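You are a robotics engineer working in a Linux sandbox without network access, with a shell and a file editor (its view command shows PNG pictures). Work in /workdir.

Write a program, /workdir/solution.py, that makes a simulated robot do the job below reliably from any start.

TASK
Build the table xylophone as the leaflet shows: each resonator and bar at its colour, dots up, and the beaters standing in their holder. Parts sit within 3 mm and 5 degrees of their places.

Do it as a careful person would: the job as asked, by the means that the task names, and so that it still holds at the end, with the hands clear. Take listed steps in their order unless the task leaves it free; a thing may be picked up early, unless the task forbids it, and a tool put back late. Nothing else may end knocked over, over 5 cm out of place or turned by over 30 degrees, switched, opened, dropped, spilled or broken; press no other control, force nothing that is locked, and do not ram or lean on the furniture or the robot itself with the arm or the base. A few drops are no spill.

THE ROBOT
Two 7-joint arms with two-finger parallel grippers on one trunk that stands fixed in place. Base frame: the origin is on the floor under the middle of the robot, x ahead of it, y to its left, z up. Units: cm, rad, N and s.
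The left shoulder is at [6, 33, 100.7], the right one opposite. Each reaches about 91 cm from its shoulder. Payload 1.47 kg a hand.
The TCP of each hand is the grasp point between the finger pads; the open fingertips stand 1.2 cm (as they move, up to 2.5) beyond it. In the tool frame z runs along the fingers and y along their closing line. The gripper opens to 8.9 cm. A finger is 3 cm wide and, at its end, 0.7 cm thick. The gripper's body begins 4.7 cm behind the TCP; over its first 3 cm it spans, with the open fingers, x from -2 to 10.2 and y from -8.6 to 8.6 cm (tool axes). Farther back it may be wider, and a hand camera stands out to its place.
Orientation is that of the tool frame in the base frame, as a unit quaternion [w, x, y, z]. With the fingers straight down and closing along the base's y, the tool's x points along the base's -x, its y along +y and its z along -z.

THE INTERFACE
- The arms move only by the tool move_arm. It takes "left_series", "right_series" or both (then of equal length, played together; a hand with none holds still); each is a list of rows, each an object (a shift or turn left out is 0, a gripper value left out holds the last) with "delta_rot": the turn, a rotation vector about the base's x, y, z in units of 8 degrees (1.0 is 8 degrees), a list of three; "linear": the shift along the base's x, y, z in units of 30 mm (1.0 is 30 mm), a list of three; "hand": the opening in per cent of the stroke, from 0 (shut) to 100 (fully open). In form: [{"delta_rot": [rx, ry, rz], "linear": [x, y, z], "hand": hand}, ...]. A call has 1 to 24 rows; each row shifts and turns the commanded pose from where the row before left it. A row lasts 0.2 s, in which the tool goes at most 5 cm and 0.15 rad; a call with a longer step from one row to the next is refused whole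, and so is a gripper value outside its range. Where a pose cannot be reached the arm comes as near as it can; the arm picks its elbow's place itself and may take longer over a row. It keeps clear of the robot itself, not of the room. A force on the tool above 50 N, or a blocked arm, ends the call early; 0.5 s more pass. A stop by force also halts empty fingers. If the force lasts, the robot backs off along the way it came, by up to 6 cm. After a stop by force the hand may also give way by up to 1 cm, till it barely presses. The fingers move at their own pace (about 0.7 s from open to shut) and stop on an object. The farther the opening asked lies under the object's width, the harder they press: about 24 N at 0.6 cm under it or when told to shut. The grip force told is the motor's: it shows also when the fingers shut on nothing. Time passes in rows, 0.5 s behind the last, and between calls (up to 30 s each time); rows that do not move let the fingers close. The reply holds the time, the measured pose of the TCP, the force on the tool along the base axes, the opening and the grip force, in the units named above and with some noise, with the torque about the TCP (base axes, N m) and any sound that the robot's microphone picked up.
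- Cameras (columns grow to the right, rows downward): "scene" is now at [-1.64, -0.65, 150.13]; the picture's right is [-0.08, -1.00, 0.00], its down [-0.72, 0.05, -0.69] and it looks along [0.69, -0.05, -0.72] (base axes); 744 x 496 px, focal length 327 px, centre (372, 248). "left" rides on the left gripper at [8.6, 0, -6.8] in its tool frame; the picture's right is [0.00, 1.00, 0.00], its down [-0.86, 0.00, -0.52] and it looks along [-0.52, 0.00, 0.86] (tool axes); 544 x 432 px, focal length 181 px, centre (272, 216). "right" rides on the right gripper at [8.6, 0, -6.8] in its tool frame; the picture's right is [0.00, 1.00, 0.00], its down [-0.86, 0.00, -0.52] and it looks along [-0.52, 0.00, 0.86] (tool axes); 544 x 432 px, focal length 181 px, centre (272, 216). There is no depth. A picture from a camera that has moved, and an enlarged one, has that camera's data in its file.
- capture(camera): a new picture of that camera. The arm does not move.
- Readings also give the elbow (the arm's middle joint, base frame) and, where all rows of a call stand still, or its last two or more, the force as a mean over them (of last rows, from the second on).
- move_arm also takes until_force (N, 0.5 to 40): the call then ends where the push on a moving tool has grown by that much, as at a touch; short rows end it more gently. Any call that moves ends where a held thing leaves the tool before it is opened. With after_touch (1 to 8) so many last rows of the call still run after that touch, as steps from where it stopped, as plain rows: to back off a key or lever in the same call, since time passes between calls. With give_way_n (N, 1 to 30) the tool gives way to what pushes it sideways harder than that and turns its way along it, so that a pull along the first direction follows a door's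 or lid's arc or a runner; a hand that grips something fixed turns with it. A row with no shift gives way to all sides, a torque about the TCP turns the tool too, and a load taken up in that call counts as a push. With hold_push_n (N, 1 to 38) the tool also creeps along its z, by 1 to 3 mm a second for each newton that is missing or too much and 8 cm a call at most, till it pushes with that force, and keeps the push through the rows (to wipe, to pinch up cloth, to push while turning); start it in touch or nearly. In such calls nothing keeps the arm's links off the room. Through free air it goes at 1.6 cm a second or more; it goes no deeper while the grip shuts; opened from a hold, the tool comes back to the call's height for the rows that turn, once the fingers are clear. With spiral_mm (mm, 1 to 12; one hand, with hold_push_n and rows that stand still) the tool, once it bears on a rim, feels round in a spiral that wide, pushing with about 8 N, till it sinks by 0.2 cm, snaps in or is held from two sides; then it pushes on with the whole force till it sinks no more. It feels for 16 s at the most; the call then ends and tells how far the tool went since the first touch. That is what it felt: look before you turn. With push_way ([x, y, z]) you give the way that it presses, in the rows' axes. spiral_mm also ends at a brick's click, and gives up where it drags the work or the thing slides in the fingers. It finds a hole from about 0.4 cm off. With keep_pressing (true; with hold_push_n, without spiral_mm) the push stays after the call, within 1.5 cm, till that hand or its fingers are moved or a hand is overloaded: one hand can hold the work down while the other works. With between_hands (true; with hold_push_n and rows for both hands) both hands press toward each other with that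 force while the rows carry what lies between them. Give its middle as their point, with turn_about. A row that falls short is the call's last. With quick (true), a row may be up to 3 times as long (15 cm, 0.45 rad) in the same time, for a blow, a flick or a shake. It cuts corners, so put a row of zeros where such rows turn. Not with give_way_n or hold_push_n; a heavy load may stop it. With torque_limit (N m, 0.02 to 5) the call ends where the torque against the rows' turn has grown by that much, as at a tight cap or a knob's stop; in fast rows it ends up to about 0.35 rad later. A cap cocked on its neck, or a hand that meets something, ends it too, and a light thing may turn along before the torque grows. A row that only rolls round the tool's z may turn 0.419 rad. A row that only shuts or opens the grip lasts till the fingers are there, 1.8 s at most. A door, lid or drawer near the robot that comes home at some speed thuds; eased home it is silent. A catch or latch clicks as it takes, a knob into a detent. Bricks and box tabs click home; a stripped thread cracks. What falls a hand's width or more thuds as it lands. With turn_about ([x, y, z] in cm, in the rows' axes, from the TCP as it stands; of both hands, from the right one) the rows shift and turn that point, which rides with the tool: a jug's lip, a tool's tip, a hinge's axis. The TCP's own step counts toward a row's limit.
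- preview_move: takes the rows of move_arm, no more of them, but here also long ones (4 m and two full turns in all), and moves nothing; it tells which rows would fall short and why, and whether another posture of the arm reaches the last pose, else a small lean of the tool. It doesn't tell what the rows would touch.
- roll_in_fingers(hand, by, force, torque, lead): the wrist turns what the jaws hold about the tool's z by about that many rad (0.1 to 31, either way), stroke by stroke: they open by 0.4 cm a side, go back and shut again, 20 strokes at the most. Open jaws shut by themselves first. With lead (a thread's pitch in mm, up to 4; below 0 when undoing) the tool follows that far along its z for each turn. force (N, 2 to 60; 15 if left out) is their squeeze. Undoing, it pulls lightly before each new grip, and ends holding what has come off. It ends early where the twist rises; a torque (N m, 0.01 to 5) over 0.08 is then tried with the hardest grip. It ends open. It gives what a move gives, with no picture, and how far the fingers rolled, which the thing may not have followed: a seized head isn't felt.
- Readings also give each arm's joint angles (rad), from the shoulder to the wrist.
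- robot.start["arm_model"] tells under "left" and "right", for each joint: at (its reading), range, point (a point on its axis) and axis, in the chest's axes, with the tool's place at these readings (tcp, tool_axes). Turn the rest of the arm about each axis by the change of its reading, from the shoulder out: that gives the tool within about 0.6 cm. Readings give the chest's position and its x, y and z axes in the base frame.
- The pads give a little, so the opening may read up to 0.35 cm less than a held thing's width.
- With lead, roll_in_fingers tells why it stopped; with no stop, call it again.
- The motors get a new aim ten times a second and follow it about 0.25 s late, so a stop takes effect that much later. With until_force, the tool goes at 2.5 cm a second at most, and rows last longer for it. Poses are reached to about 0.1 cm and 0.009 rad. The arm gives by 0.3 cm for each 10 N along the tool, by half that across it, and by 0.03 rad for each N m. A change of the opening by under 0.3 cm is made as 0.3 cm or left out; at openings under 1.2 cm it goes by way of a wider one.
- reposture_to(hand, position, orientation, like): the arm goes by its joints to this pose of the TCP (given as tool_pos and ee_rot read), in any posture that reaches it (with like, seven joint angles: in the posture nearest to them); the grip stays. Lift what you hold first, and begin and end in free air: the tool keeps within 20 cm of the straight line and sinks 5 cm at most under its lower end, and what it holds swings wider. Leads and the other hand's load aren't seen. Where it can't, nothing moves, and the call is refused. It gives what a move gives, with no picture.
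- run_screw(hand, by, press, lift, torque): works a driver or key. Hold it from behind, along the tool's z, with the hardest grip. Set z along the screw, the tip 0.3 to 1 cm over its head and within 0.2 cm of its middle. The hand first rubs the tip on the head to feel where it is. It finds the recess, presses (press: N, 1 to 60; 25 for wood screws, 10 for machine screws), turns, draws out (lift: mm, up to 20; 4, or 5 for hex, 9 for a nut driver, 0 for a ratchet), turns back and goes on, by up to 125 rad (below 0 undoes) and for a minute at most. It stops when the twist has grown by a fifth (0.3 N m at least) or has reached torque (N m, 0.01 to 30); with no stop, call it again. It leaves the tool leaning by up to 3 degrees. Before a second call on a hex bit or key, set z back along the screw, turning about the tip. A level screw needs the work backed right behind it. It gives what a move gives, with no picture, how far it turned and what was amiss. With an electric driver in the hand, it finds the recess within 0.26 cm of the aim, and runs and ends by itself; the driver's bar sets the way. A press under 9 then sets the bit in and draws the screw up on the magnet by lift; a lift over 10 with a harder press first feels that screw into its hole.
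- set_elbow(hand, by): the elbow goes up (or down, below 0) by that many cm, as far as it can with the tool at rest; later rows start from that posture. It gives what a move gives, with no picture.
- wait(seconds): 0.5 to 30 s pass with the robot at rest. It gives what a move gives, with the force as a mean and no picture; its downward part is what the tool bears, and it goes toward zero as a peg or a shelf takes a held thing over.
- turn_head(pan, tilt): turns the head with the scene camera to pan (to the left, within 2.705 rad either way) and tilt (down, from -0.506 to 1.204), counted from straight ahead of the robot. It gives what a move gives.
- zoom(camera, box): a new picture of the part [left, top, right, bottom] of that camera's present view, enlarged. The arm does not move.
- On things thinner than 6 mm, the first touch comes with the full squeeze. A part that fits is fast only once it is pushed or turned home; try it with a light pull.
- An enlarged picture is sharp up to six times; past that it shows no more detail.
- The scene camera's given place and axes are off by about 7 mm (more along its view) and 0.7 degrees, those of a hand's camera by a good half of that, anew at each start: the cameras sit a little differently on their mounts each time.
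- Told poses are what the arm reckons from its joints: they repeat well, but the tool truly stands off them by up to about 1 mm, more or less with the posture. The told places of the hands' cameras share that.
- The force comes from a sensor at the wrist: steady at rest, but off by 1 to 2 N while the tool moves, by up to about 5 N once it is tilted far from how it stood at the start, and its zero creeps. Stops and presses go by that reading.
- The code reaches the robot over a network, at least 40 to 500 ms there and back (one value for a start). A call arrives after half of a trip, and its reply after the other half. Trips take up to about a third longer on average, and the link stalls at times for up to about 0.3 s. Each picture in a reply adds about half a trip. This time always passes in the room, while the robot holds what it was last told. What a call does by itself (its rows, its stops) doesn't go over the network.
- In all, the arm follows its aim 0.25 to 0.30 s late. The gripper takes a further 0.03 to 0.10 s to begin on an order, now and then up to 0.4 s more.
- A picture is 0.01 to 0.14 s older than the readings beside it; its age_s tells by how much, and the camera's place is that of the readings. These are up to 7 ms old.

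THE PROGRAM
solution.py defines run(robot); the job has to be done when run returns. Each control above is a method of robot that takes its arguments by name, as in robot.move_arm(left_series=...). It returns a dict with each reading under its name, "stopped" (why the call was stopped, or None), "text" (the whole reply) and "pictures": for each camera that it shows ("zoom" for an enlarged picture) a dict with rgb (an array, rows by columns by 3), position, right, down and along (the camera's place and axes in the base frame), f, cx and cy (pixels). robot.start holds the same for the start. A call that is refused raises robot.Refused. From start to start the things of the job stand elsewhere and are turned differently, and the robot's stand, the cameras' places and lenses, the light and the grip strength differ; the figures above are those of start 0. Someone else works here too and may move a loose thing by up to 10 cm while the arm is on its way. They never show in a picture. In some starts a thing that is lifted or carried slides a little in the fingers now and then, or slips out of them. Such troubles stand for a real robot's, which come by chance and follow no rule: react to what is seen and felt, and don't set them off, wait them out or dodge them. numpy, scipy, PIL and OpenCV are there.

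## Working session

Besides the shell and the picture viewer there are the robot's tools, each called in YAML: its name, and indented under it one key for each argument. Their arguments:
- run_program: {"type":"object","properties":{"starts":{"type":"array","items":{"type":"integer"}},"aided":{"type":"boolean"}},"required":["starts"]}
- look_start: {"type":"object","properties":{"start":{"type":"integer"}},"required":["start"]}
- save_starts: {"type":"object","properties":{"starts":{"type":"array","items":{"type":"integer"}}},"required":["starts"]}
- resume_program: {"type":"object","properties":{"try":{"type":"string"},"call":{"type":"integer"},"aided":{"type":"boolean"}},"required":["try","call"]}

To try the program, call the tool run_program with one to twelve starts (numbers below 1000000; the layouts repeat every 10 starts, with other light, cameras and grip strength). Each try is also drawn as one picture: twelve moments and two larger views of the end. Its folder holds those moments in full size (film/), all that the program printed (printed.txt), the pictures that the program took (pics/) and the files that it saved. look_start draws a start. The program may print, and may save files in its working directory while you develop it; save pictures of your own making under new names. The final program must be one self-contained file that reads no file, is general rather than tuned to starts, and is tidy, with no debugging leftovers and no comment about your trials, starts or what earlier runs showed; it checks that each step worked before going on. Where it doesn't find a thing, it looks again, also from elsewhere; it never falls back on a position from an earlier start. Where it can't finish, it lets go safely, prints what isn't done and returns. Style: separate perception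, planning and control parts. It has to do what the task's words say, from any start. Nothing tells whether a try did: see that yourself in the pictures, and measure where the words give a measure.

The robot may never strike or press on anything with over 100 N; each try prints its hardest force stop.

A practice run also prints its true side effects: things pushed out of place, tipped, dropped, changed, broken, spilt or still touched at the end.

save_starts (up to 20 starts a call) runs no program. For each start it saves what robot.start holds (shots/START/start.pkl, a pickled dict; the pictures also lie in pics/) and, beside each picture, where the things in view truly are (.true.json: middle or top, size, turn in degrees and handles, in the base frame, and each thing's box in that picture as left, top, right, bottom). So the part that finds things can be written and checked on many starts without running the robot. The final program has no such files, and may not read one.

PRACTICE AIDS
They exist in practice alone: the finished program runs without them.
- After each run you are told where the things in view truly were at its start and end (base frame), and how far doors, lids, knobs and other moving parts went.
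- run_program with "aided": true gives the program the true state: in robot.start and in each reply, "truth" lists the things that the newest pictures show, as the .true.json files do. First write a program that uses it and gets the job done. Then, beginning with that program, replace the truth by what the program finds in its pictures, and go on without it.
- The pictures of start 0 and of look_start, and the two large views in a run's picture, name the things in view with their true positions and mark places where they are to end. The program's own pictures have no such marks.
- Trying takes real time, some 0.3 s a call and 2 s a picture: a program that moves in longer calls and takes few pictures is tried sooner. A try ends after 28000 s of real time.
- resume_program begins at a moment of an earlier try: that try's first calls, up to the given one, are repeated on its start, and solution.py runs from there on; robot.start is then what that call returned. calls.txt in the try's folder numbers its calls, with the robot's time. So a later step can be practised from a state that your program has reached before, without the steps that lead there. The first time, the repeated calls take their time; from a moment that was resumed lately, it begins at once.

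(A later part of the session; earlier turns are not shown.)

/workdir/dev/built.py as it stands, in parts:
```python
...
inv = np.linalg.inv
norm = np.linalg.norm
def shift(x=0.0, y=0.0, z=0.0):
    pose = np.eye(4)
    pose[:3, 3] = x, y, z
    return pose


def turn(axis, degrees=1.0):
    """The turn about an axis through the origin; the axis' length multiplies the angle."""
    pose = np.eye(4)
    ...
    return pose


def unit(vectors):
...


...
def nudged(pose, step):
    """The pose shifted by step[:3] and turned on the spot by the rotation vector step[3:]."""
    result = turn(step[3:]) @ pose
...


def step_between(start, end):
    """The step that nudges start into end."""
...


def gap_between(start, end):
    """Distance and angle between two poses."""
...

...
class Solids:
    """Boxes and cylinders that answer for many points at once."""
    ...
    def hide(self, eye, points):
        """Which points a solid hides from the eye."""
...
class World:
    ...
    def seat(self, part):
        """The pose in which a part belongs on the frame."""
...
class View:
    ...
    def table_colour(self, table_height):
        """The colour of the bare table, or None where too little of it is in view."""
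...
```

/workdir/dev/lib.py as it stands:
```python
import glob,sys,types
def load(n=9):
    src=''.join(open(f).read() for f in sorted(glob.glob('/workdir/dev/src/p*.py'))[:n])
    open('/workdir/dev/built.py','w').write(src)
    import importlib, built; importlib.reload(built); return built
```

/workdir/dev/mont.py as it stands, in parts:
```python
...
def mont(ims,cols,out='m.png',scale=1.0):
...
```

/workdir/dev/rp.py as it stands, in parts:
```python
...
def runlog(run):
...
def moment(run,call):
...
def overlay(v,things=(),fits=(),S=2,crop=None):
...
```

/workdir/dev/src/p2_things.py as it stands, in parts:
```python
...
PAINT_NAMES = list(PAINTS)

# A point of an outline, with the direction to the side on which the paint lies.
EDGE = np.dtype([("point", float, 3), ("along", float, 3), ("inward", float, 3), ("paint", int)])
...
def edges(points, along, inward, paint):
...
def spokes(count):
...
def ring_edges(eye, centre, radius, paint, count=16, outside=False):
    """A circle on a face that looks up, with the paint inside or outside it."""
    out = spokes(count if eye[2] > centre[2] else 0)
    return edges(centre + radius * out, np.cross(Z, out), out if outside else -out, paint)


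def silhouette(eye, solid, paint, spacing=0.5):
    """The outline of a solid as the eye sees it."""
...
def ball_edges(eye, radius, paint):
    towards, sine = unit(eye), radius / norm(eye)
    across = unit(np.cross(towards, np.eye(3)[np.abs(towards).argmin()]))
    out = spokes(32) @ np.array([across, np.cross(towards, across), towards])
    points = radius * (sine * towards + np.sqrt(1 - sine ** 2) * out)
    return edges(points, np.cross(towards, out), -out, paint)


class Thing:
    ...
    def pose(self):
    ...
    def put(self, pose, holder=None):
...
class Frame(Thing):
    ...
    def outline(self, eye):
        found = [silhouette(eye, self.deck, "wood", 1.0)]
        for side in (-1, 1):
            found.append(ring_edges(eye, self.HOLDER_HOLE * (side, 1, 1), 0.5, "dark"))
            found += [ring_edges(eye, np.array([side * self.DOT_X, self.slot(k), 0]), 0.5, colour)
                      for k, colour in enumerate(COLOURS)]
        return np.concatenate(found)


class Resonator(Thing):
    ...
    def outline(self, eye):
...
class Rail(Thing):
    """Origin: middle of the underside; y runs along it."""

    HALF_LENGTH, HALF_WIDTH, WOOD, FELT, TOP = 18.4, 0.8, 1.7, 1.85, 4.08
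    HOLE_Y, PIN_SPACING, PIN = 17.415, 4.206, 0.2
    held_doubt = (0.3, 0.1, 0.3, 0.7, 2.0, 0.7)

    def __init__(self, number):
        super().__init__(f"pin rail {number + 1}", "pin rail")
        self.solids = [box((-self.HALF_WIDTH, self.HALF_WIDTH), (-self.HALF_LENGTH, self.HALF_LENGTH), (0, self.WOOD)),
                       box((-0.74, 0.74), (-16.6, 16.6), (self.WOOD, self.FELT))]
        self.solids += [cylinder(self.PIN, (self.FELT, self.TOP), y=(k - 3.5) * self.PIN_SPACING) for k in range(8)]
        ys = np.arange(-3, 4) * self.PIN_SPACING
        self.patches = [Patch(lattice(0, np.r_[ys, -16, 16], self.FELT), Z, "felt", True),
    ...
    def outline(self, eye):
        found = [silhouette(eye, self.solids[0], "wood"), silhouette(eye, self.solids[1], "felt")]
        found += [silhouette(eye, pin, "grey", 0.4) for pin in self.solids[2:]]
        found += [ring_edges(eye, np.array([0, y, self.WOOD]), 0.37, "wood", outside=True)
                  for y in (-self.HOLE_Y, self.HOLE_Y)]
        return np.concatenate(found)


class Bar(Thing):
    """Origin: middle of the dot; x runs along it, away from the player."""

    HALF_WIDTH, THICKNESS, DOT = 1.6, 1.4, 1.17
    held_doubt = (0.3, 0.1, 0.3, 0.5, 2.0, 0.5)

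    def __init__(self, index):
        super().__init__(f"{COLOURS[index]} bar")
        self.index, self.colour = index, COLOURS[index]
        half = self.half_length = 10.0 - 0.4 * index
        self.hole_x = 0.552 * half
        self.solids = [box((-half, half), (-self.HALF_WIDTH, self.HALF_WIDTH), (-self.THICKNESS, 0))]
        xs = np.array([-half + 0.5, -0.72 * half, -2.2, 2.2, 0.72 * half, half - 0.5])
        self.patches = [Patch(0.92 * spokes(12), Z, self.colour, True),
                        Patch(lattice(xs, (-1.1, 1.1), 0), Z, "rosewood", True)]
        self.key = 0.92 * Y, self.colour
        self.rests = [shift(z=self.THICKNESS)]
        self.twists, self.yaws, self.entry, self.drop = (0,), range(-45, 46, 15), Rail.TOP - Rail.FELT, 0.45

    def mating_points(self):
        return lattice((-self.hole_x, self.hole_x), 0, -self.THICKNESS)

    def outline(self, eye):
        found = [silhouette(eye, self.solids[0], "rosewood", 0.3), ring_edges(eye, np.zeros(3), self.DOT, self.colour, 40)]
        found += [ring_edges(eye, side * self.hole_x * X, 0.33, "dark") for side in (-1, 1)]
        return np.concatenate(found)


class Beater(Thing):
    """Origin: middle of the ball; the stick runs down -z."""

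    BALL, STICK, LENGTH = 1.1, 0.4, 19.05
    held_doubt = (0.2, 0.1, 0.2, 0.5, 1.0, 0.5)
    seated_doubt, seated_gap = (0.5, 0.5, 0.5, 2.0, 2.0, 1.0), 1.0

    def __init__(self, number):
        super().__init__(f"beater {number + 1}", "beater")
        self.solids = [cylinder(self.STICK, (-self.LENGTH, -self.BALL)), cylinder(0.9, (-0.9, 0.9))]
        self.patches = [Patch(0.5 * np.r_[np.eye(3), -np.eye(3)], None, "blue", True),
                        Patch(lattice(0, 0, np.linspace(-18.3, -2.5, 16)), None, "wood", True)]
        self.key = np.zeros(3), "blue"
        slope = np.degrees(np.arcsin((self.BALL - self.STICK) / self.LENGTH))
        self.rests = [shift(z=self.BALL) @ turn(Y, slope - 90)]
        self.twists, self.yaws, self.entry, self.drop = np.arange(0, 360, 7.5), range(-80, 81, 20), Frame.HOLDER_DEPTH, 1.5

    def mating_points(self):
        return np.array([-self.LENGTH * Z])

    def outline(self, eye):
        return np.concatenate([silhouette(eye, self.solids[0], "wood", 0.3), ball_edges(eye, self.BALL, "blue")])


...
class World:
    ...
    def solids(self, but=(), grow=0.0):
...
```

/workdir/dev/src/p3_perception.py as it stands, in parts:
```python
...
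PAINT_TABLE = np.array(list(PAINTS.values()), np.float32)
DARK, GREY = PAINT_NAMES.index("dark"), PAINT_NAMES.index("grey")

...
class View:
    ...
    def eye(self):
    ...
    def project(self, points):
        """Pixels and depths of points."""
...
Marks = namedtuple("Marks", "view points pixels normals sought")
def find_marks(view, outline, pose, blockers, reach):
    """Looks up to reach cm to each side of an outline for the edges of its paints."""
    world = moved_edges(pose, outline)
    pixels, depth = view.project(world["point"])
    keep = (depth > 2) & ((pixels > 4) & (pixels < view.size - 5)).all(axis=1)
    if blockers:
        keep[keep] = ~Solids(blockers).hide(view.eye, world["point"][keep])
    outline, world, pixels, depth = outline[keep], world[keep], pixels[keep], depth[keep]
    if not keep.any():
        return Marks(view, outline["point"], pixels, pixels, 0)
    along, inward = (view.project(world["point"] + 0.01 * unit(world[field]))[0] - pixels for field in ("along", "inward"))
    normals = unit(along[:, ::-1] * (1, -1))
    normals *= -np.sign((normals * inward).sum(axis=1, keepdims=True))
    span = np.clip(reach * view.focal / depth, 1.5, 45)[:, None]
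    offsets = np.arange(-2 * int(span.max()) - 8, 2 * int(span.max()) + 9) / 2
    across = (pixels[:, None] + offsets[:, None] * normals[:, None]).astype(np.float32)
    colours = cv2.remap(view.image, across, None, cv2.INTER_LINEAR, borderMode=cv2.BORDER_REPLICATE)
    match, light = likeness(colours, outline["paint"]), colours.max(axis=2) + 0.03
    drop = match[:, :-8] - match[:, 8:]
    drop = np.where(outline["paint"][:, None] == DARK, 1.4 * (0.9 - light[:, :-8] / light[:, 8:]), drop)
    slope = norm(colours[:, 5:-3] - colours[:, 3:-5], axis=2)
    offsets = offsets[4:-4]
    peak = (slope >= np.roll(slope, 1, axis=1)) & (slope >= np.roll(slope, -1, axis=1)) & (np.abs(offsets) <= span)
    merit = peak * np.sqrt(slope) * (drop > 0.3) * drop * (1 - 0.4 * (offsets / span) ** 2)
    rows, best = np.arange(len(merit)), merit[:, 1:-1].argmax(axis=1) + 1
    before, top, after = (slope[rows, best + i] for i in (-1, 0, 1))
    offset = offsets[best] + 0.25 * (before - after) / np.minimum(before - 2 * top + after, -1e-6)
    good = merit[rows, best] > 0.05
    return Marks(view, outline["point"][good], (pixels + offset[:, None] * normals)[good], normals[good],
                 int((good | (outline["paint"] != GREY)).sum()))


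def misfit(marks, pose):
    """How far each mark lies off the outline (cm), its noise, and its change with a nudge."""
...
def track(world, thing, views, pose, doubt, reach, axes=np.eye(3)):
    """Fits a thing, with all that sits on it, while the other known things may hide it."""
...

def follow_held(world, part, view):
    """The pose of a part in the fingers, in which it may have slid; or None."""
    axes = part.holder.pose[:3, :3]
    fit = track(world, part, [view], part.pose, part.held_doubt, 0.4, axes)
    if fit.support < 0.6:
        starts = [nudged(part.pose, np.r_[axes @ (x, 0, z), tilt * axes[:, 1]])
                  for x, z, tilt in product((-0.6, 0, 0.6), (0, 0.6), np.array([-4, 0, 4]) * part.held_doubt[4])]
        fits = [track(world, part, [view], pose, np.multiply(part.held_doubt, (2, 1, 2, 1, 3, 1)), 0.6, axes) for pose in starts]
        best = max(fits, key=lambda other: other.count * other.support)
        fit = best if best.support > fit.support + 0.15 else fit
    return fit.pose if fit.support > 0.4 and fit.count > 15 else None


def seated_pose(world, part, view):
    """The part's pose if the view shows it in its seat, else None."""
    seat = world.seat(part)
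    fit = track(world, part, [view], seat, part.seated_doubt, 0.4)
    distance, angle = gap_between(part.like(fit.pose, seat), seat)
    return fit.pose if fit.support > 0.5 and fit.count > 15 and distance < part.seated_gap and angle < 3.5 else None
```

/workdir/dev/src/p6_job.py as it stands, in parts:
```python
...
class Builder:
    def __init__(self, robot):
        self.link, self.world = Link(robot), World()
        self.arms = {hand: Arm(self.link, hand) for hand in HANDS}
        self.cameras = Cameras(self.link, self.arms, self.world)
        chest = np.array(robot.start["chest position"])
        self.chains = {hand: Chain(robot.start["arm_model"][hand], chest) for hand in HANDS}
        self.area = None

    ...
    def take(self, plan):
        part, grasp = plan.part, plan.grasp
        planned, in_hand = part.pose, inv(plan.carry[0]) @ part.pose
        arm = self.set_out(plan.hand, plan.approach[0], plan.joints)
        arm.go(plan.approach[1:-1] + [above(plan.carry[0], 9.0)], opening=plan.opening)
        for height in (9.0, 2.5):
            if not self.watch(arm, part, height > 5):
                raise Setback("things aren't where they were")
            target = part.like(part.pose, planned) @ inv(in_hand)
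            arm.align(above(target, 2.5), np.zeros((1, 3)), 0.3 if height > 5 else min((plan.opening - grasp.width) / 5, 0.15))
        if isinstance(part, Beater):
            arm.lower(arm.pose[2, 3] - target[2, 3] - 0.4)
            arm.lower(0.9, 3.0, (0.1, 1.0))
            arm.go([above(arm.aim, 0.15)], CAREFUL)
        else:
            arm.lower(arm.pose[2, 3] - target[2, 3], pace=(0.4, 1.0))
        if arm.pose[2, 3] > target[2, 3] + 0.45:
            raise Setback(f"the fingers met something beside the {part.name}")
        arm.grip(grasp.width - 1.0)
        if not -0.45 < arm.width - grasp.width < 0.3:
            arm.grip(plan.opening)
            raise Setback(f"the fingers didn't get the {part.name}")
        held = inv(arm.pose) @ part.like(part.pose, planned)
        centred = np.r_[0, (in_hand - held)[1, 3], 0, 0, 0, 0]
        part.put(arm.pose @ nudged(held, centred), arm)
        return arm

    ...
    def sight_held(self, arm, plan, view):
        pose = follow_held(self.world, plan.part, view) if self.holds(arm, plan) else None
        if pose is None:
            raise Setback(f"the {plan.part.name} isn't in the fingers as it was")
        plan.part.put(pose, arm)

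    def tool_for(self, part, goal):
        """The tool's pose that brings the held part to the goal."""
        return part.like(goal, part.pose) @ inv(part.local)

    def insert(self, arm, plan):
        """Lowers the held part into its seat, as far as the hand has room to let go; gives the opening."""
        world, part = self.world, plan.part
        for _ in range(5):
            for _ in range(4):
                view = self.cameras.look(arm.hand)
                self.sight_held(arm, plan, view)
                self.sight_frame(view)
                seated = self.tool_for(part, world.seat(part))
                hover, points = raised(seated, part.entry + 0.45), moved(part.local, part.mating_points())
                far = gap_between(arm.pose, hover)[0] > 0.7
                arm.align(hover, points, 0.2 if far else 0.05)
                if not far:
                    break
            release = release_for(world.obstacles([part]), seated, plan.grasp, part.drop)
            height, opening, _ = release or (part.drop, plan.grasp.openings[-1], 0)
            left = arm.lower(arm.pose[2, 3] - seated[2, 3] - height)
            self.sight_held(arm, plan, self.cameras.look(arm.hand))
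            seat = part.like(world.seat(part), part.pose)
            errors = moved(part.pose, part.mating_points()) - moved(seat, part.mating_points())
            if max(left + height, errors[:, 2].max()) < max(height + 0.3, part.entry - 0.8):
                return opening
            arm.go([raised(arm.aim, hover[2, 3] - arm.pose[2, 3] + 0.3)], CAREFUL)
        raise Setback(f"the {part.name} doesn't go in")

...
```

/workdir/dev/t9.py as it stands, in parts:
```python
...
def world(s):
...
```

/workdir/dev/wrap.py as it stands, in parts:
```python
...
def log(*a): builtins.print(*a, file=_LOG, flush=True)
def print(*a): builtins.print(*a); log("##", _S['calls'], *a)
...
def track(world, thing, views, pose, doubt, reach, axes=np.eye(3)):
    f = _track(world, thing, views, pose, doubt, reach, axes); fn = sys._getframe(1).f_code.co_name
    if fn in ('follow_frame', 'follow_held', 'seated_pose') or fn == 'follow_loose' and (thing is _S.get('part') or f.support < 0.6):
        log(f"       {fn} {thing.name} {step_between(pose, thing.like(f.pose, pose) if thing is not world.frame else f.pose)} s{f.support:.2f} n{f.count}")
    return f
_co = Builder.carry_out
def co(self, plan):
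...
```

View /workdir/dev/m.png

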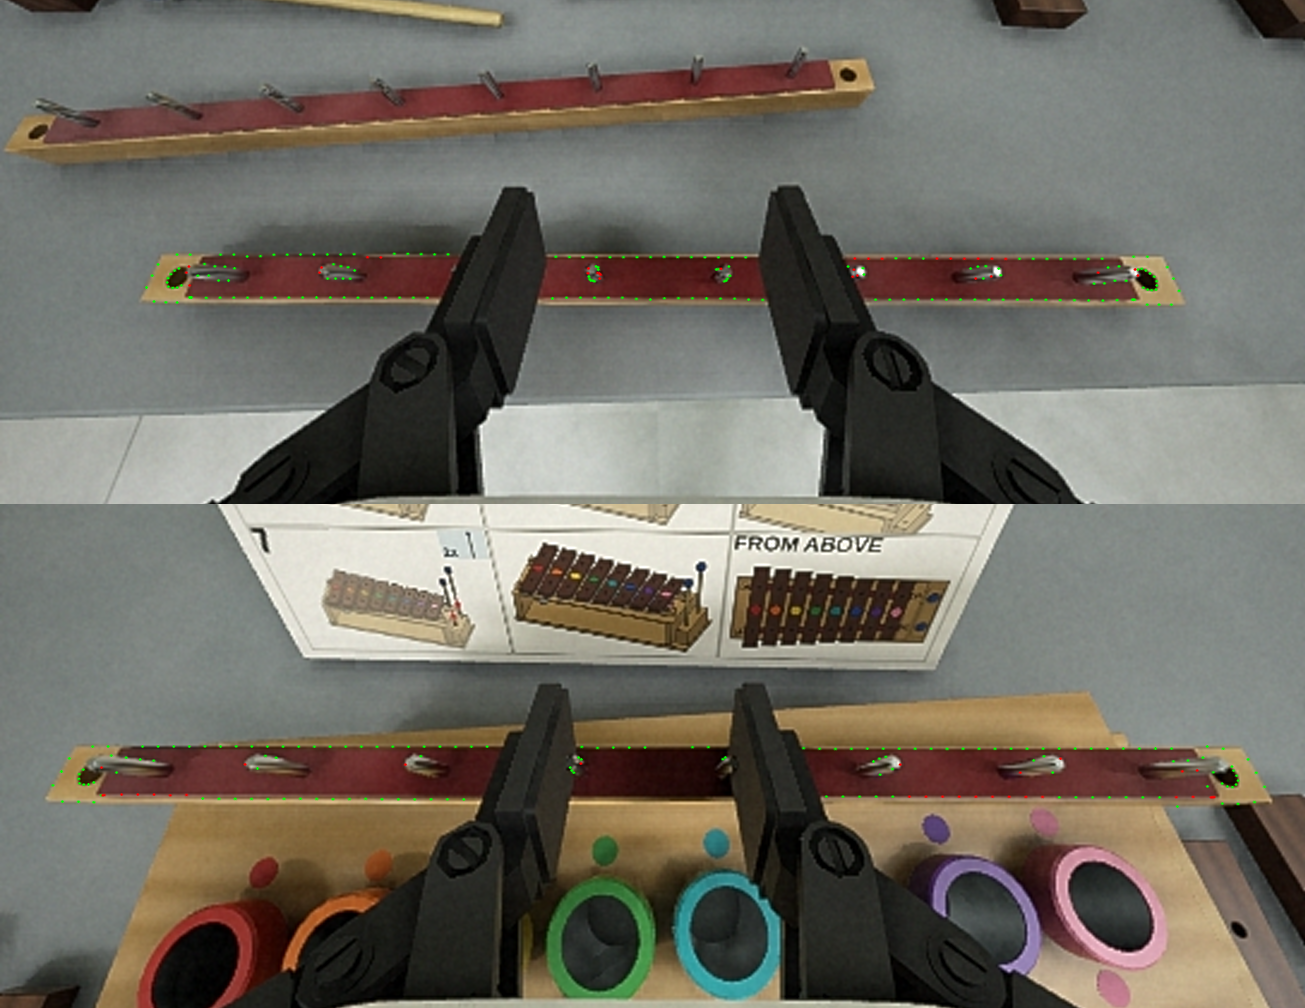

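```bash
cd /workdir/dev; python3 - <<'E'
s=open('src/p2_things.py').read()
s=s.replace('''        found = [silhouette(eye, self.solids[0], "wood"), silhouette(eye, self.solids[1], "felt")]
''','''        wood = silhouette(eye, self.solids[0], "wood")
        beside_felt = (wood["point"][:, 2] > self.WOOD - 0.01) & (np.abs(wood["point"][:, 1]) < 16.7)
        found = [wood[~beside_felt], silhouette(eye, self.solids[1], "felt")]
''')
s=s.replace("held_doubt = (0.3, 0.1, 0.3, 0.7, 2.0, 0.7)","held_doubt = (0.3, 0.1, 0.2, 0.2, 1.0, 1.0)")
s=s.replace("held_doubt = (0.3, 0.1, 0.3, 0.5, 2.0, 0.5)","held_doubt = (0.3, 0.1, 0.2, 0.3, 1.5, 0.3)")
s=s.replace("held_doubt = (0.2, 0.1, 0.2, 0.5, 1.0, 0.5)","held_doubt = (0.1, 0.1, 0.25, 0.4, 1.0, 0.1)")
open('src/p2_things.py','w').write(s)
s=open('src/p3_perception.py').read()
s=s.replace('DARK, GREY = PAINT_NAMES.index("dark"), PAINT_NAMES.index("grey")','''DARK = PAINT_NAMES.index("dark")
# Edges of these paints often stand before the same paint, so they aren't missed.
FAINT = [PAINT_NAMES.index("grey"), PAINT_NAMES.index("wood")]''')
s=s.replace('(good | (outline["paint"] != GREY))','(good | ~np.isin(outline["paint"], FAINT))')
a=s.index('def follow_held'); b=s.index('def seated_pose')
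s=s[:a]+'''def follow_held(world, part, view, gripped):
    """The pose of a part in the fingers, in which it may have slid from the gripped pose; or None."""
    axes, doubt = gripped[:3, :3], np.array(part.held_doubt)
    fit = track(world, part, [view], gripped, doubt, 0.4, axes)
    if fit.support < 0.6:
        starts = [gripped @ shift(x, 0, z) @ turn(Y, tilt * doubt[4]) for x, z, tilt in product((-0.6, 0, 0.6), (0, -0.6), (-4, 0, 4))]
        fits = [track(world, part, [view], pose, doubt * (2, 1, 2, 1, 3, 1), 0.6, axes) for pose in starts]
        best = max(fits, key=lambda other: other.count * other.support)
        fit = best if best.support > fit.support + 0.15 else fit
    return fit.pose if fit.support > 0.4 and fit.count > 15 else None


'''+s[b:]
open('src/p3_perception.py','w').write(s)
s=open('src/p6_job.py').read()
s=s.replace("planned, in_hand = part.pose, inv(plan.carry[0]) @ part.pose","planned, in_hand = plan.carry[0] @ inv(grasp.pose), inv(grasp.pose)")
s=s.replace('''        part.put(arm.pose @ nudged(held, centred), arm)
''','''        self.gripped = nudged(held, centred)
        part.put(arm.pose @ self.gripped, arm)
''')
s=s.replace("follow_held(self.world, plan.part, view) if","follow_held(self.world, plan.part, view, arm.pose @ self.gripped) if")
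s=s.replace('''        plan.part.put(pose, arm)
''','''        plan.part.put(pose, arm)
        distance, angle = gap_between(plan.part.local, self.gripped)
        if distance > 0.2 or angle > 2:
            self.gripped = plan.part.local
''')
s=s.replace("self.area = None","self.area = self.gripped = None").replace("0.2 if far else 0.05","0.2 if far else 0.07")
open('src/p6_job.py','w').write(s)
s=open('wrap.py').read()
s=s.replace("    if fn in ('follow_frame'","    if fn in ('follow_held','follow_frame') and reach >= 0.6: return f\n    if fn in ('follow_frame'")
s=s.replace("_co = Builder.carry_out",'''_fh = follow_held
def follow_held(world, part, view, gripped):
    p = _fh(world, part, view, gripped)
    if p is None or gap_between(p, gripped)[0] > 0.2 or gap_between(p, gripped)[1] > 2: log("       SLID", None if p is None else step_between(np.eye(4), inv(gripped) @ p))
    return p
_co = Builder.carry_out''')
open('wrap.py','w').write(s)
E
python3 mk.py 012 205; cat > t14.py <<'E'
from rp import *
for c in (210,212,218,220,228,231):
    w,a,v=moment('012',c); t=w.rails[1]
    f=track(w,t,[v],t.pose,t.held_doubt,0.4); print(f.support,f.count,step_between(t.pose,f.pose))
E
python3 t14.py; head -3 ../runs/012_start0/calls.txt; grep -n "^205\|^22 " ../runs/012_start0/calls.txt
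```

```text
0.8571428571428571 168 [ 0.18 -0.06  0.07 -0.05 -0.91  0.37]
0.8544600938967136 182 [-0.   -0.05  0.04  0.02 -0.42 -0.06]
0.7616580310880829 147 [-0.03 -0.03 -0.02  0.11  0.17  0.13]
0.7925531914893617 149 [ 0.01 -0.02  0.05  0.1   0.08 -0.13]
0.8722222222222222 157 [-0.02  0.03 -0.02 -0.12  0.39  0.03]
0.7857142857142857 143 [ 0.07  0.04  0.04 -0.   -0.16 -0.12]
1 3.2 s reposture_to
2 6.0 s reposture_to
3 7.3 s turn_head
22:22 42.1 s zoom
205:205 346.0 s capture
```

resume_program:
  try: "012_start0"
  call: 205

```text
start 0: the program ran to its end; ended at 783 s after 257 calls; force stops 0; side effects: xylo beater2 is still touched; picture: runs/013_start0/film.png
truly, at the start (base frame, cm): xylophone frame middle [81.9, 0.4, 79.4], turned -91.0 degrees; pin rail middle [53.0, -5.2, 76.0], turned -92.0 degrees; pin rail middle [60.4, 3.5, 76.0], turned -87.0 degrees; red resonator middle [58.8, -32.7, 78.1], turned 87.0 degrees; red dot bar middle [77.4, 26.3, 74.7], turned -92.0 degrees; orange resonator middle [55.8, 32.3, 77.6], turned 85.0 degrees; orange dot bar middle [73.3, -38.4, 74.7], turned -93.0 degrees; yellow resonator middle [56.7, -43.7, 77.2], turned 75.0 degrees; yellow dot bar middle [73.2, 39.3, 74.7], turned -90.0 degrees; green resonator middle [69.9, 52.3, 77.1], turned 105.0 degrees; green dot bar middle [73.6, -25.8, 74.7], turned -95.0 degrees; teal resonator middle [60.0, -24.1, 76.7], turned 120.0 degrees; teal dot bar middle [76.2, -46.1, 74.7], turned -104.0 degrees; blue resonator middle [60.6, 40.2, 76.4], turned 91.0 degrees; blue dot bar middle [72.4, 34.0, 74.7], turned -94.0 degrees; purple resonator middle [53.6, -32.7, 76.2], turned 93.0 degrees
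truly, at the end (base frame, cm): xylophone frame middle [81.9, 0.4, 79.4], turned -91.0 degrees; pin rail middle [86.7, 2.2, 85.4], turned -94.0 degrees; pin rail middle [77.3, 2.3, 85.4], turned -88.0 degrees; red dot bar middle [82.3, 17.1, 86.2], turned -91.0 degrees; orange dot bar middle [82.1, 12.8, 86.2], turned -91.0 degrees; yellow dot bar middle [82.0, 8.7, 86.2], turned -91.0 degrees; green resonator middle [82.0, 4.3, 81.7], turned 84.0 degrees; green dot bar middle [82.0, 4.5, 86.2], turned -91.0 degrees; teal resonator middle [81.9, 0.2, 82.1], turned 123.0 degrees; teal dot bar middle [81.9, 0.3, 86.2], turned -91.0 degrees; blue resonator middle [81.8, -4.1, 82.4], turned 69.0 degrees; blue dot bar middle [81.8, -4.0, 86.2], turned -91.0 degrees; purple dot bar middle [81.7, -8.1, 86.2], turned -91.0 degrees; pink resonator middle [81.7, -12.4, 82.8], turned 94.0 degrees; pink dot bar middle [81.6, -12.3, 86.2], turned -91.0 degrees; xylophone beater middle [67.4, 12.4, 74.7], turned -15.0 degrees
beater 2: the frame isn't where it was
Stopped: the frame isn't where it was
Not in place: beater 1, beater 2
```

```bash
cd /workdir/runs/013_start0; grep -E "==|##|SLID|stopped|seated_pose" out.txt | cut -c1-170; sed -n '/== .*beater/,$p' out.txt | cut -c1-150 | head -48
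```

```text
== 205 cpu0 pin rail 2 left c0.7/0.0  pick [52.16 -5.04 78.7 ] az-1.8 p57.9 r-0.0 o6.2 place [85.98  2.21 88.24] az-4.4 p57.9 r0.0
       seated_pose pin rail 2 [-0.02  0.03  0.05  0.07 -0.    0.06] s0.80 n136
== 231 cpu1 pin rail 1 right c0.4/0.0  pick [59.69  3.46 78.78] az3.1 p57.9 r-0.1 o6.2 place [76.47  2.31 88.22] az2.0 p58.1 r0.0
       seated_pose pin rail 1 [ 0.06 -0.02  0.03  0.12 -0.02  0.11] s0.84 n155
== 252 cpu2 red bar left c0.2/0.0  pick [76.31 26.38 77.12] az-2.4 p56.0 r0.0 o4.5 place [81.14 16.93 88.59] az-1.1 p56.0 r-0.1
       seated_pose red bar [ 0.03  0.11  0.05 -0.   -0.09  0.35] s0.55 n103
== 275 cpu4 yellow bar left c0.4/0.0  pick [72.12 39.36 77.13] az0.4 p55.9 r0.0 o4.5 place [80.91  8.48 88.47] az-0.9 p56.0 r0.0
       seated_pose yellow bar [-0.07 -0.02  0.05 -0.   -0.03  0.12] s0.63 n116
== 295 cpu6 orange bar right c2.5/1.1  pick [ 67.76 -38.12  77.25] az-3.1 p47.9 r-0.0 o4.5 place [76.88 12.83 88.71] az-0.8 p48.2 r-0.1
       seated_pose orange bar [-0.07  0.07  0.07 -0.    0.01 -0.15] s0.88 n192
== 319 cpu7 green bar right c0.7/0.1  pick [ 70.98 -25.55  77.12] az-5.5 p56.0 r0.0 o4.5 place [79.27  4.35 88.54] az-1.0 p56.0 r-0.3
       seated_pose green bar [-0.04 -0.02  0.02  0.   -0.    0.25] s0.71 n131
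== 339 cpu9 teal bar right c0.6/0.0  pick [ 75.01 -45.91  77.05] az-14.0 p55.9 r-0.0 o4.5 place [80.72  0.23 88.65] az-1.0 p55.9 r-0.2
       seated_pose teal bar [-0.01 -0.01  0.02  0.   -0.01 -0.04] s0.74 n126
== 360 cpu10 blue bar left c0.6/0.0  pick [71.25 34.11 77.11] az-4.1 p55.9 r-0.0 o4.5 place [80.65 -3.89 88.73] az-1.3 p55.6 r0.1
       seated_pose blue bar [-0.02 -0.03  0.01  0.   -0.01 -0.07] s0.73 n128
== 382 cpu11 purple bar left c0.9/0.1  pick [79.71 47.89 77.12] az-5.5 p56.0 r0.1 o4.5 place [79.05 -8.05 88.82] az-1.1 p55.6 r0.3
       seated_pose purple bar [-0.04 -0.   -0.06  0.   -0.05 -0.03] s0.72 n137
== 404 cpu12 pink bar right c0.5/0.0  pick [ 75.76 -32.28  77.09] az-1.1 p55.9 r0.0 o4.5 place [ 80.46 -12.28  88.94] az-1.2 p55.7 r0.4
       seated_pose pink bar [-0.02 -0.02 -0.02  0.    0.02  0.16] s0.66 n108
== 428 cpu16 beater 2 right c2.7/0.9 STAGE pick [ 68.62 -14.2   77.28] az79.1 p44.0 r15.0 o1.7 place [ 70.88 -36.    77.54] az-0.0 p42.0 r0.0
 437 t737 move r n11 [ 68.54 -14.14  77.17] az79.4 p44.1 r15.0 w1.71 F[-1.1, -1.2, 0.9] G stopped in row 7 (right hand): the force on the tool changed by as much as was a
 445 t752 move r n11 [ 71.09 -35.96  77.46] az0.9 p41.8 r-0.3 w0.81 F[0.5, -1.2, 0.4] G stopped in row 11 (right hand): the force on the tool changed by as much as was as
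== 447 cpu16 beater 2 right c1.0/0.0  pick [ 73.37 -36.01  77.06] az0.3 p42.0 r-0.3 o3.2 place [ 82.96 -19.6   87.58] az21.1 p45.4 r0.1
 456 t771 move r n11 [ 73.41 -35.79  76.93] az-0.3 p42.0 r-0.2 w3.16 F[0.6, -1.2, 0.4] G stopped in row 7 (right hand): the force on the tool changed by as much as was as
## 462 beater 2: the frame isn't where it was
## 462 Stopped: the frame isn't where it was
## 462 Not in place: beater 1, beater 2
== 428 cpu16 beater 2 right c2.7/0.9 STAGE pick [ 68.62 -14.2   77.28] az79.1 p44.0 r15.0 o1.7 place [ 70.88 -36.    77.54] az-0.0 p42.0 r0.0
 429 t721 move r n12 [ 59.95 -12.26 105.99] az0.2 p55.7 r-0.7 w3.6 F[0.4, -1.1, 0.0]   
 430 t726 repo r n0 [ 60.02 -14.26 106.02] az78.8 p44.1 r15.0 w3.6 F[-1.1, -1.4, 0.4]   
 431 t728 move r n9 [ 66.21 -14.4   86.27] az79.5 p44.0 r14.9 w1.71 F[-1.2, -1.5, 0.4]   
 432 look right
       follow_loose beater 2 [-0.08  0.09 -0.04 -0.04 -0.01 -0.06] s0.96 n144
 433 t730 move r n6 [ 67.87 -14.12  79.65] az79.5 p44.0 r14.9 w1.71 F[-1.2, -1.6, 0.6]   
 434 look right
       follow_loose beater 2 [ 0.06 -0.02  0.    0.   -0.   -0.08] s0.95 n137
 435 t732 move r n2 [ 67.87 -14.13  79.68] az79.4 p44.1 r15.0 w1.71 F[-1.1, -1.5, 0.5]   
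 436 t735 move r n12 [ 68.53 -14.15  77.62] az79.4 p44.1 r15.0 w1.71 F[-1.0, -1.4, 0.6] G  
 437 t737 move r n11 [ 68.54 -14.14  77.17] az79.4 p44.1 r15.0 w1.71 F[-1.1, -1.2, 0.9] G stopped in row 7 (right hand): the force on the tool changed
 438 t738 move r n2 [ 68.53 -14.12  77.29] az79.4 p44.1 r15.0 w1.71 F[-1.1, -1.4, 0.5]   
 439 t739 move r n1 [ 68.53 -14.11  77.32] az79.5 p44.1 r15.0 w0.81 F[-0.9, -1.3, 1.2]   
 440 t740 move r n3 [ 68.   -14.18  79.32] az79.4 p44.1 r15.0 w0.81 F[-1.2, -1.5, 0.4]   
 441 t746 move r n24 [ 70.89 -35.92  88.02] az0.4 p41.9 r-0.2 w0.81 F[0.3, -1.2, 0.1]   
 442 t748 move r n4 [ 70.95 -35.96  78.74] az0.2 p41.9 r-0.1 w0.81 F[0.3, -1.2, 0.0]   
 443 look right
       follow_held beater 2 [-0.12  0.06  0.01 -0.01 -0.02 -0.24] s0.99 n95
 444 t749 move r n2 [ 71.04 -35.92  78.34] az0.9 p41.8 r-0.2 w0.81 F[0.3, -1.2, 0.0]   
 445 t752 move r n11 [ 71.09 -35.96  77.46] az0.9 p41.8 r-0.3 w0.81 F[0.5, -1.2, 0.4] G stopped in row 11 (right hand): the force on the tool changed 
 446 t753 move r n1 [ 71.09 -35.96  77.45] az0.9 p41.8 r-0.3 w1.67 F[0.4, -1.3, 0.3]   
 447 t754 move r n4 [ 71.07 -35.98  81.46] az0.9 p41.8 r-0.3 w1.67 F[0.5, -1.1, 0.0]   
== 447 cpu16 beater 2 right c1.0/0.0  pick [ 73.37 -36.01  77.06] az0.3 p42.0 r-0.3 o3.2 place [ 82.96 -19.6   87.58] az21.1 p45.4 r0.1
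 448 t758 move r n12 [ 60.01 -35.99 105.99] az0.8 p41.8 r-0.1 w1.67 F[0.4, -1.4, 0.3]   
 449 t759 repo r n0 [ 60.01 -36.03 105.96] az0.3 p41.8 r-0.3 w1.67 F[0.4, -1.4, 0.1]   
 450 t762 move r n10 [ 73.39 -36.05  86.07] az0.3 p42.1 r-0.3 w3.16 F[0.5, -1.4, 0.3]   
 451 look right
       follow_loose beater 2 [ 0.13  0.35 -0.04 -0.03  0.04 -0.69] s0.98 n137
 452 t764 move r n6 [ 73.49 -35.78  79.56] az-0.3 p41.9 r-0.2 w3.16 F[0.4, -1.4, 0.1]   
 453 look right
       follow_loose beater 2 [-0.05 -0.02 -0.01 -0.    0.01 -0.01] s1.00 n116
 454 t766 move r n2 [ 73.48 -35.78  79.56] az-0.4 p41.9 r-0.2 w3.16 F[0.5, -1.3, 0.0]   
 455 t769 move r n12 [ 73.43 -35.79  77.38] az-0.4 p41.9 r-0.2 w3.16 F[0.4, -1.2, 0.3] G  
 456 t771 move r n11 [ 73.41 -35.79  76.93] az-0.3 p42.0 r-0.2 w3.16 F[0.6, -1.2, 0.4] G stopped in row 7 (right hand): the force on the tool changed 
 457 t772 move r n2 [ 73.45 -35.8   77.01] az-0.4 p41.9 r-0.2 w3.16 F[0.5, -1.2, 0.1]   
 458 t774 move r n1 [ 73.45 -35.8   77.  ] az-0.4 p41.9 r-0.2 w0.78 F[0.4, -1.1, 0.1]   
 459 t775 move r n3 [ 73.42 -35.78  79.08] az-0.3 p41.9 r-0.2 w0.78 F[0.5, -1.2, -0.2]   
 460 t780 move r n24 [ 81.46 -22.24  93.23] az21.2 p41.8 r-17.6 w0.78 F[0.0, -1.4, 0.1]   
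 461 t782 move r n7 [ 83.01 -19.49  93.8 ] az21.3 p45.4 r0.1 w0.78 F[0.1, -1.5, 0.2]   
 462 look right
       follow_held beater 2 [ 0.01  0.01  0.    0.16 -0.21 -0.  ] s0.96 n22
       follow_frame frame [-0.03 -0.19  0.29 -0.27  0.14 -0.43] s0.19 n195
## 462 beater 2: the frame isn't where it was
## 462 Stopped: the frame isn't where it was
## 462 Not in place: beater 1, beater 2
cpu 19 calls 462
```

```bash
cd /workdir/dev; cat > t14.py <<'E'
from rp import *
ims=[]
w,a,v=moment('013',462); t=w.beaters[1]
f=track(w,w.frame,[v],w.frame.pose,(0.5, 0.5, 0.15, 0.25, 0.25, 1.5),0.5); print(f.support, v.table_colour(74), runlog('013')[1]['looks'][-2]['tints'])
ims.append(overlay(v,[(t,t.pose)],[f],S=1.2))
w,a,v=moment('013',275); t=w.bars[0]
f=track(w,t,[v],w.seat(t),t.seated_doubt,0.4); ims.append(overlay(v,[],[f],S=2.4,crop=(136,130,408,346)))
mont(ims,2)
E
python3 t14.py
```

```text
0.20841683366733466 None {'scene': array([150.1 , 157.66, 154.89], dtype=float32), 'left': array([129.11, 134.98, 131.5 ], dtype=float32), 'right': array([126.65, 137.28, 132.12], dtype=float32)}
```

View /workdir/dev/m.png

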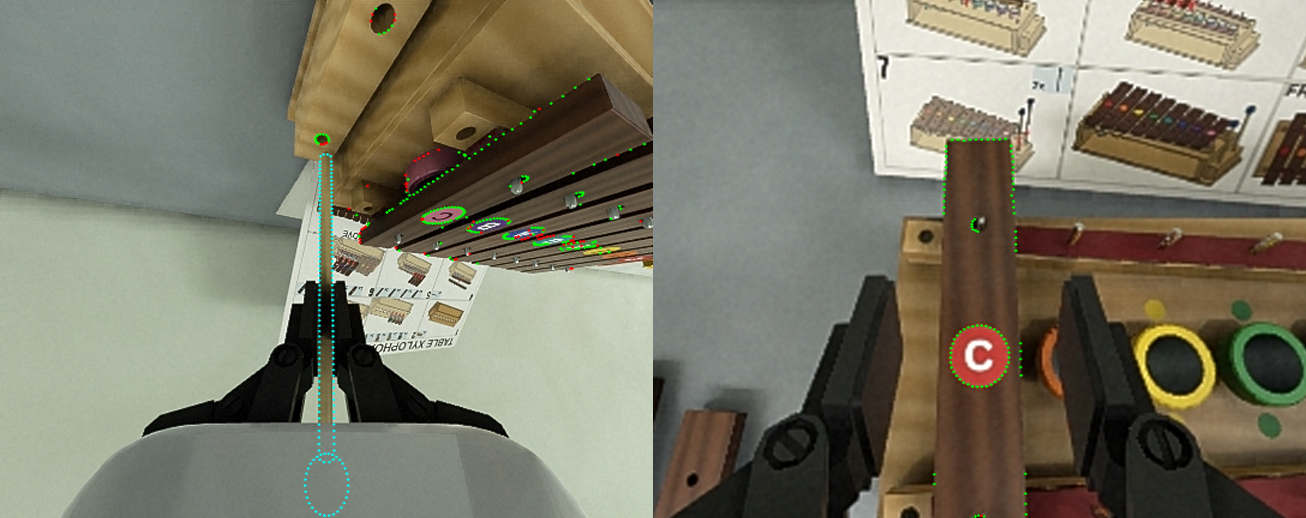

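```bash
cd /workdir/dev; python3 - <<'E'
s=open('src/p3_perception.py').read()
s=s.replace('FAINT = [PAINT_NAMES.index("grey"), PAINT_NAMES.index("wood")]','FAINT = [PAINT_NAMES.index(paint) for paint in ("grey", "wood", "rosewood")]')
open('src/p3_perception.py','w').write(s)
E
cat > t14.py <<'E'
from rp import *
w,a,v=moment('013',462); t=w.beaters[1]
f=track(w,w.frame,[v],w.frame.pose,(0.5, 0.5, 0.15, 0.25, 0.25, 1.5),0.5); print(f.support,f.count,step_between(w.frame.pose,f.pose))
m=f.marks[0]; e,n,_=misfit(m,f.pose); print(len(e),m.sought)
for th in [w.frame]+list(w.seated):
    g=track(w,th,[v],th.pose,[1e-3]*6,0.15) if th is not w.frame else None
    if g and g.marks[0].sought: print(th.name,g.count,len(g.marks[0].points),g.marks[0].sought)
mont([overlay(v,[(t,t.pose)],[f],S=4,crop=(230,0,544,240))],1)
E
python3 t14.py
```

```text
0.3432343234323432 208 [-0.23 -0.19  0.07  0.07  0.01  0.22]
282 606
pink resonator 3 4 28
pin rail 2 5 6 12
pin rail 1 4 5 11
red bar 1 4 49
yellow bar 2 5 53
orange bar 0 1 53
green bar 19 29 55
teal bar 16 30 65
blue bar 24 38 70
purple bar 28 33 68
pink bar 71 98 123
```

View /workdir/dev/m.png

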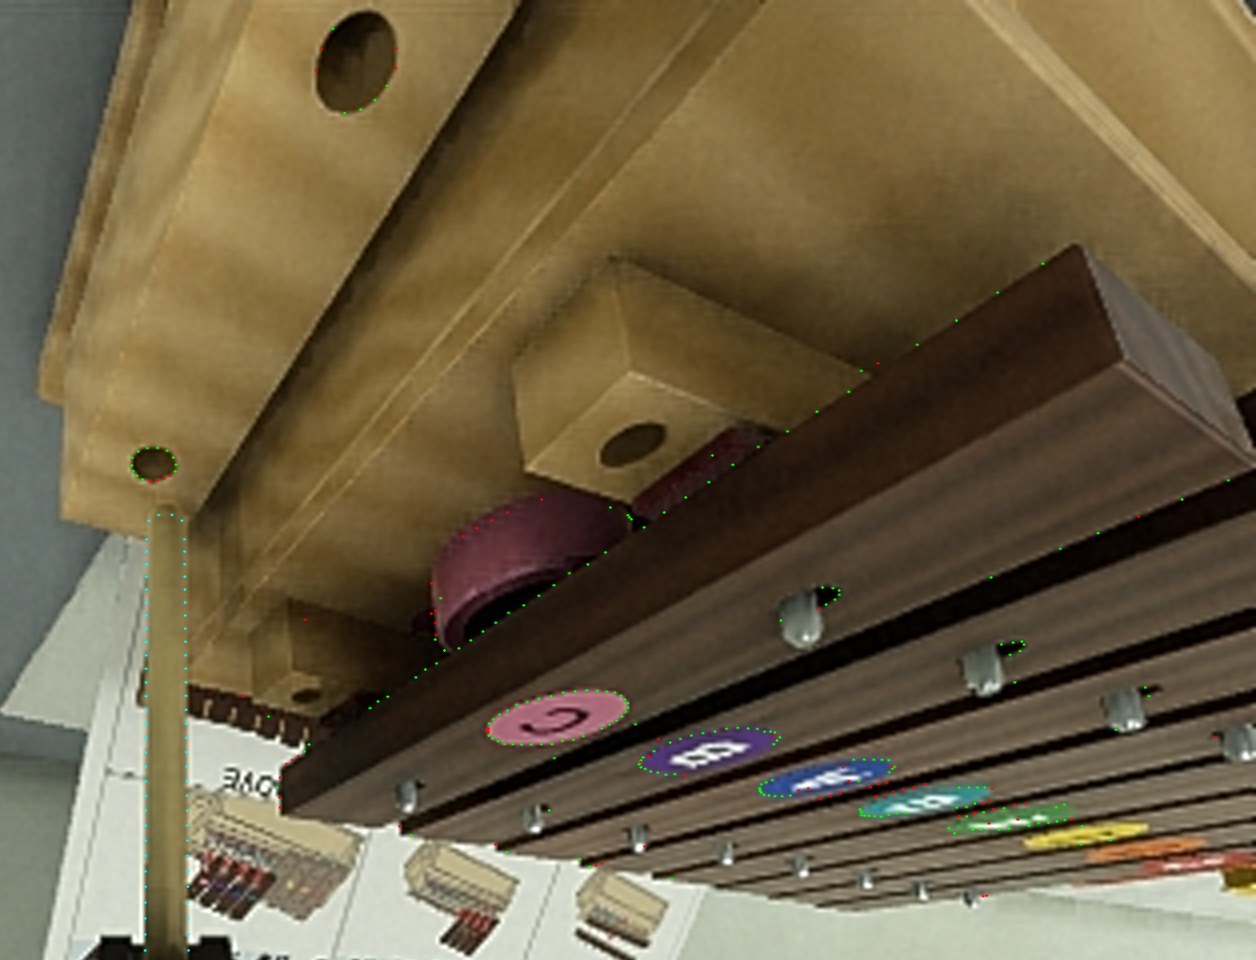

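```bash
cd /workdir/dev; python3 - <<'E'
s=open('src/p2_things.py').read()
s=s.replace("# A point of an outline, with the direction to the side on which the paint lies.","# A point of an outline; inward leads from it to the middle of the painted patch.")
s=s.replace("np.cross(Z, out), out if outside else -out, paint)","np.cross(Z, out), (radius if outside else -radius) * out, paint)")
s=s.replace("return edges(points, np.cross(towards, out), -out, paint)","return edges(points, np.cross(towards, out), -points, paint)")
s=s.replace('self.HOLDER_HOLE * (side, 1, 1), 0.5, "dark"))','self.HOLDER_HOLE * (side, 1, 1), 0.5, "dark", 40))')
open('src/p2_things.py','w').write(s)
s=open('src/p3_perception.py').read()
old=s[s.index("    keep = (depth > 2) &"):s.index("    span = np.clip")]
new='''    along, inward = (100 * (view.project(world["point"] + 0.01 * world[field])[0] - pixels) for field in ("along", "inward"))
    normals = unit(along[:, ::-1] * (1, -1))
    breadth = (normals * inward).sum(axis=1)
    normals *= -np.sign(breadth[:, None])
    keep = (depth > 2) & (np.abs(breadth) > 1.6) & ((pixels > 4) & (pixels < view.size - 5)).all(axis=1)
    if blockers:
        keep[keep] = ~Solids(blockers).hide(view.eye, world["point"][keep])
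    outline, pixels, depth, normals = outline[keep], pixels[keep], depth[keep], normals[keep]
    if not keep.any():
        return Marks(view, outline["point"], pixels, normals, 0)
'''
s=s.replace(old,new)
open('src/p3_perception.py','w').write(s)
E
cat > t15.py <<'E'
from rp import *
# frame fits on all hand views near the frame
for run in sys.argv[1:]:
    d,L=runlog(run); o=[]
    for l in L['looks']:
        if l['cam']=='scene' or l['area'] is None: continue
        w,a,v=moment(run,l['call'])
        if norm(a[l['cam']].pose[:2,3]-w.frame.pose[:2,3])>23 or a[l['cam']].pose[2,3]<86.5 or a[l['cam']].pose[0,3]<74: continue
        f=track(w,w.frame,[v],w.frame.pose,(0.5, 0.5, 0.15, 0.25, 0.25, 1.5),0.5); o.append(f"{l['call']}:{f.support:.2f}/{f.count}")
    print(*o); print(step_between(w.frame.pose,f.pose))
E
python3 t15.py 013; python3 mk.py 013 447
```

```text
218:0.86/324 220:0.80/304 228:0.77/306 231:0.84/303 244:0.81/826 246:0.80/849 249:0.81/875 252:0.83/849 265:0.78/648 267:0.76/620 272:0.72/488 275:0.76/695 287:0.80/744 289:0.78/736 292:0.77/685 295:0.80/755 308:0.78/839 310:0.78/838 316:0.75/727 319:0.75/892 331:0.80/794 333:0.81/813 336:0.82/830 339:0.76/764 351:0.79/669 357:0.78/701 360:0.77/664 373:0.78/694 375:0.77/670 379:0.79/646 382:0.78/719 394:0.85/755 396:0.82/706 401:0.88/673 404:0.81/784 418:0.91/610 420:0.89/605 425:0.90/512 428:0.87/685 462:0.44/233
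[-0.28 -0.23  0.07  0.06  0.14  0.43]
```

```bash
cd /workdir/dev; python3 - <<'E'
s=open('src/p2_things.py').read()
s=s.replace('''    """A circle on a face that looks up, with the paint inside or outside it."""
    out = spokes(count if eye[2] > centre[2] else 0)''','''    """A circle on a face that looks up, with the paint inside or outside it; none at a grazing view."""
    out = spokes(count if unit(eye - centre)[2] > 0.3 else 0)''')
open('src/p2_things.py','w').write(s)
E
python3 t15.py 013 | tail -c 120; python3 mk.py 013 447
```

```text
673 404:0.81/784 418:0.91/610 420:0.89/605 425:0.90/512 428:0.87/685 462:0.55/190
[-0.51 -0.22  0.23  0.53  0.08  1.15]
```

resume_program:
  try: "013_start0"
  call: 447

```text
start 0: the program ran to its end; ended at 784 s after 15 calls; force stops 0; side effects: xylo beater2 is still touched; picture: runs/014_start0/film.png
truly, at the start (base frame, cm): xylophone frame middle [81.9, 0.4, 79.4], turned -91.0 degrees; pin rail middle [53.0, -5.2, 76.0], turned -92.0 degrees; pin rail middle [60.4, 3.5, 76.0], turned -87.0 degrees; red resonator middle [58.8, -32.7, 78.1], turned 87.0 degrees; red dot bar middle [77.4, 26.3, 74.7], turned -92.0 degrees; orange resonator middle [55.8, 32.3, 77.6], turned 85.0 degrees; orange dot bar middle [73.3, -38.4, 74.7], turned -93.0 degrees; yellow resonator middle [56.7, -43.7, 77.2], turned 75.0 degrees; yellow dot bar middle [73.2, 39.3, 74.7], turned -90.0 degrees; green resonator middle [69.9, 52.3, 77.1], turned 105.0 degrees; green dot bar middle [73.6, -25.8, 74.7], turned -95.0 degrees; teal resonator middle [60.0, -24.1, 76.7], turned 120.0 degrees; teal dot bar middle [76.2, -46.1, 74.7], turned -104.0 degrees; blue resonator middle [60.6, 40.2, 76.4], turned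 91.0 degrees; blue dot bar middle [72.4, 34.0, 74.7], turned -94.0 degrees; purple resonator middle [53.6, -32.7, 76.2], turned 93.0 degrees
truly, at the end (base frame, cm): xylophone frame middle [81.9, 0.4, 79.4], turned -91.0 degrees; pin rail middle [86.7, 2.2, 85.4], turned -94.0 degrees; pin rail middle [77.2, 2.3, 85.4], turned -88.0 degrees; red resonator middle [82.2, 17.0, 80.7], turned 107.0 degrees; red dot bar middle [82.3, 17.0, 86.2], turned -91.0 degrees; orange resonator middle [82.2, 12.7, 81.2], turned 73.0 degrees; orange dot bar middle [82.1, 12.8, 86.2], turned -91.0 degrees; yellow resonator middle [82.0, 8.6, 81.6], turned 117.0 degrees; yellow dot bar middle [82.0, 8.7, 86.2], turned -91.0 degrees; green resonator middle [82.0, 4.3, 81.7], turned 84.0 degrees; green dot bar middle [82.1, 4.4, 86.2], turned -91.0 degrees; teal resonator middle [81.9, 0.2, 82.1], turned 123.0 degrees; teal dot bar middle [82.0, 0.3, 86.2], turned -91.0 degrees; blue resonator middle [81.8, -4.1, 82.4], turned 69.0 degrees; blue dot bar middle [81.8, -4.0, 86.2], turned -91.0 degrees; purple resonator middle [81.7, -8.2, 82.6], turned 128.0 degrees
beater 2: the beater 2 isn't in the fingers as it was
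Stopped: the beater 2 isn't in the fingers as it was
Not in place: beater 1, beater 2
```

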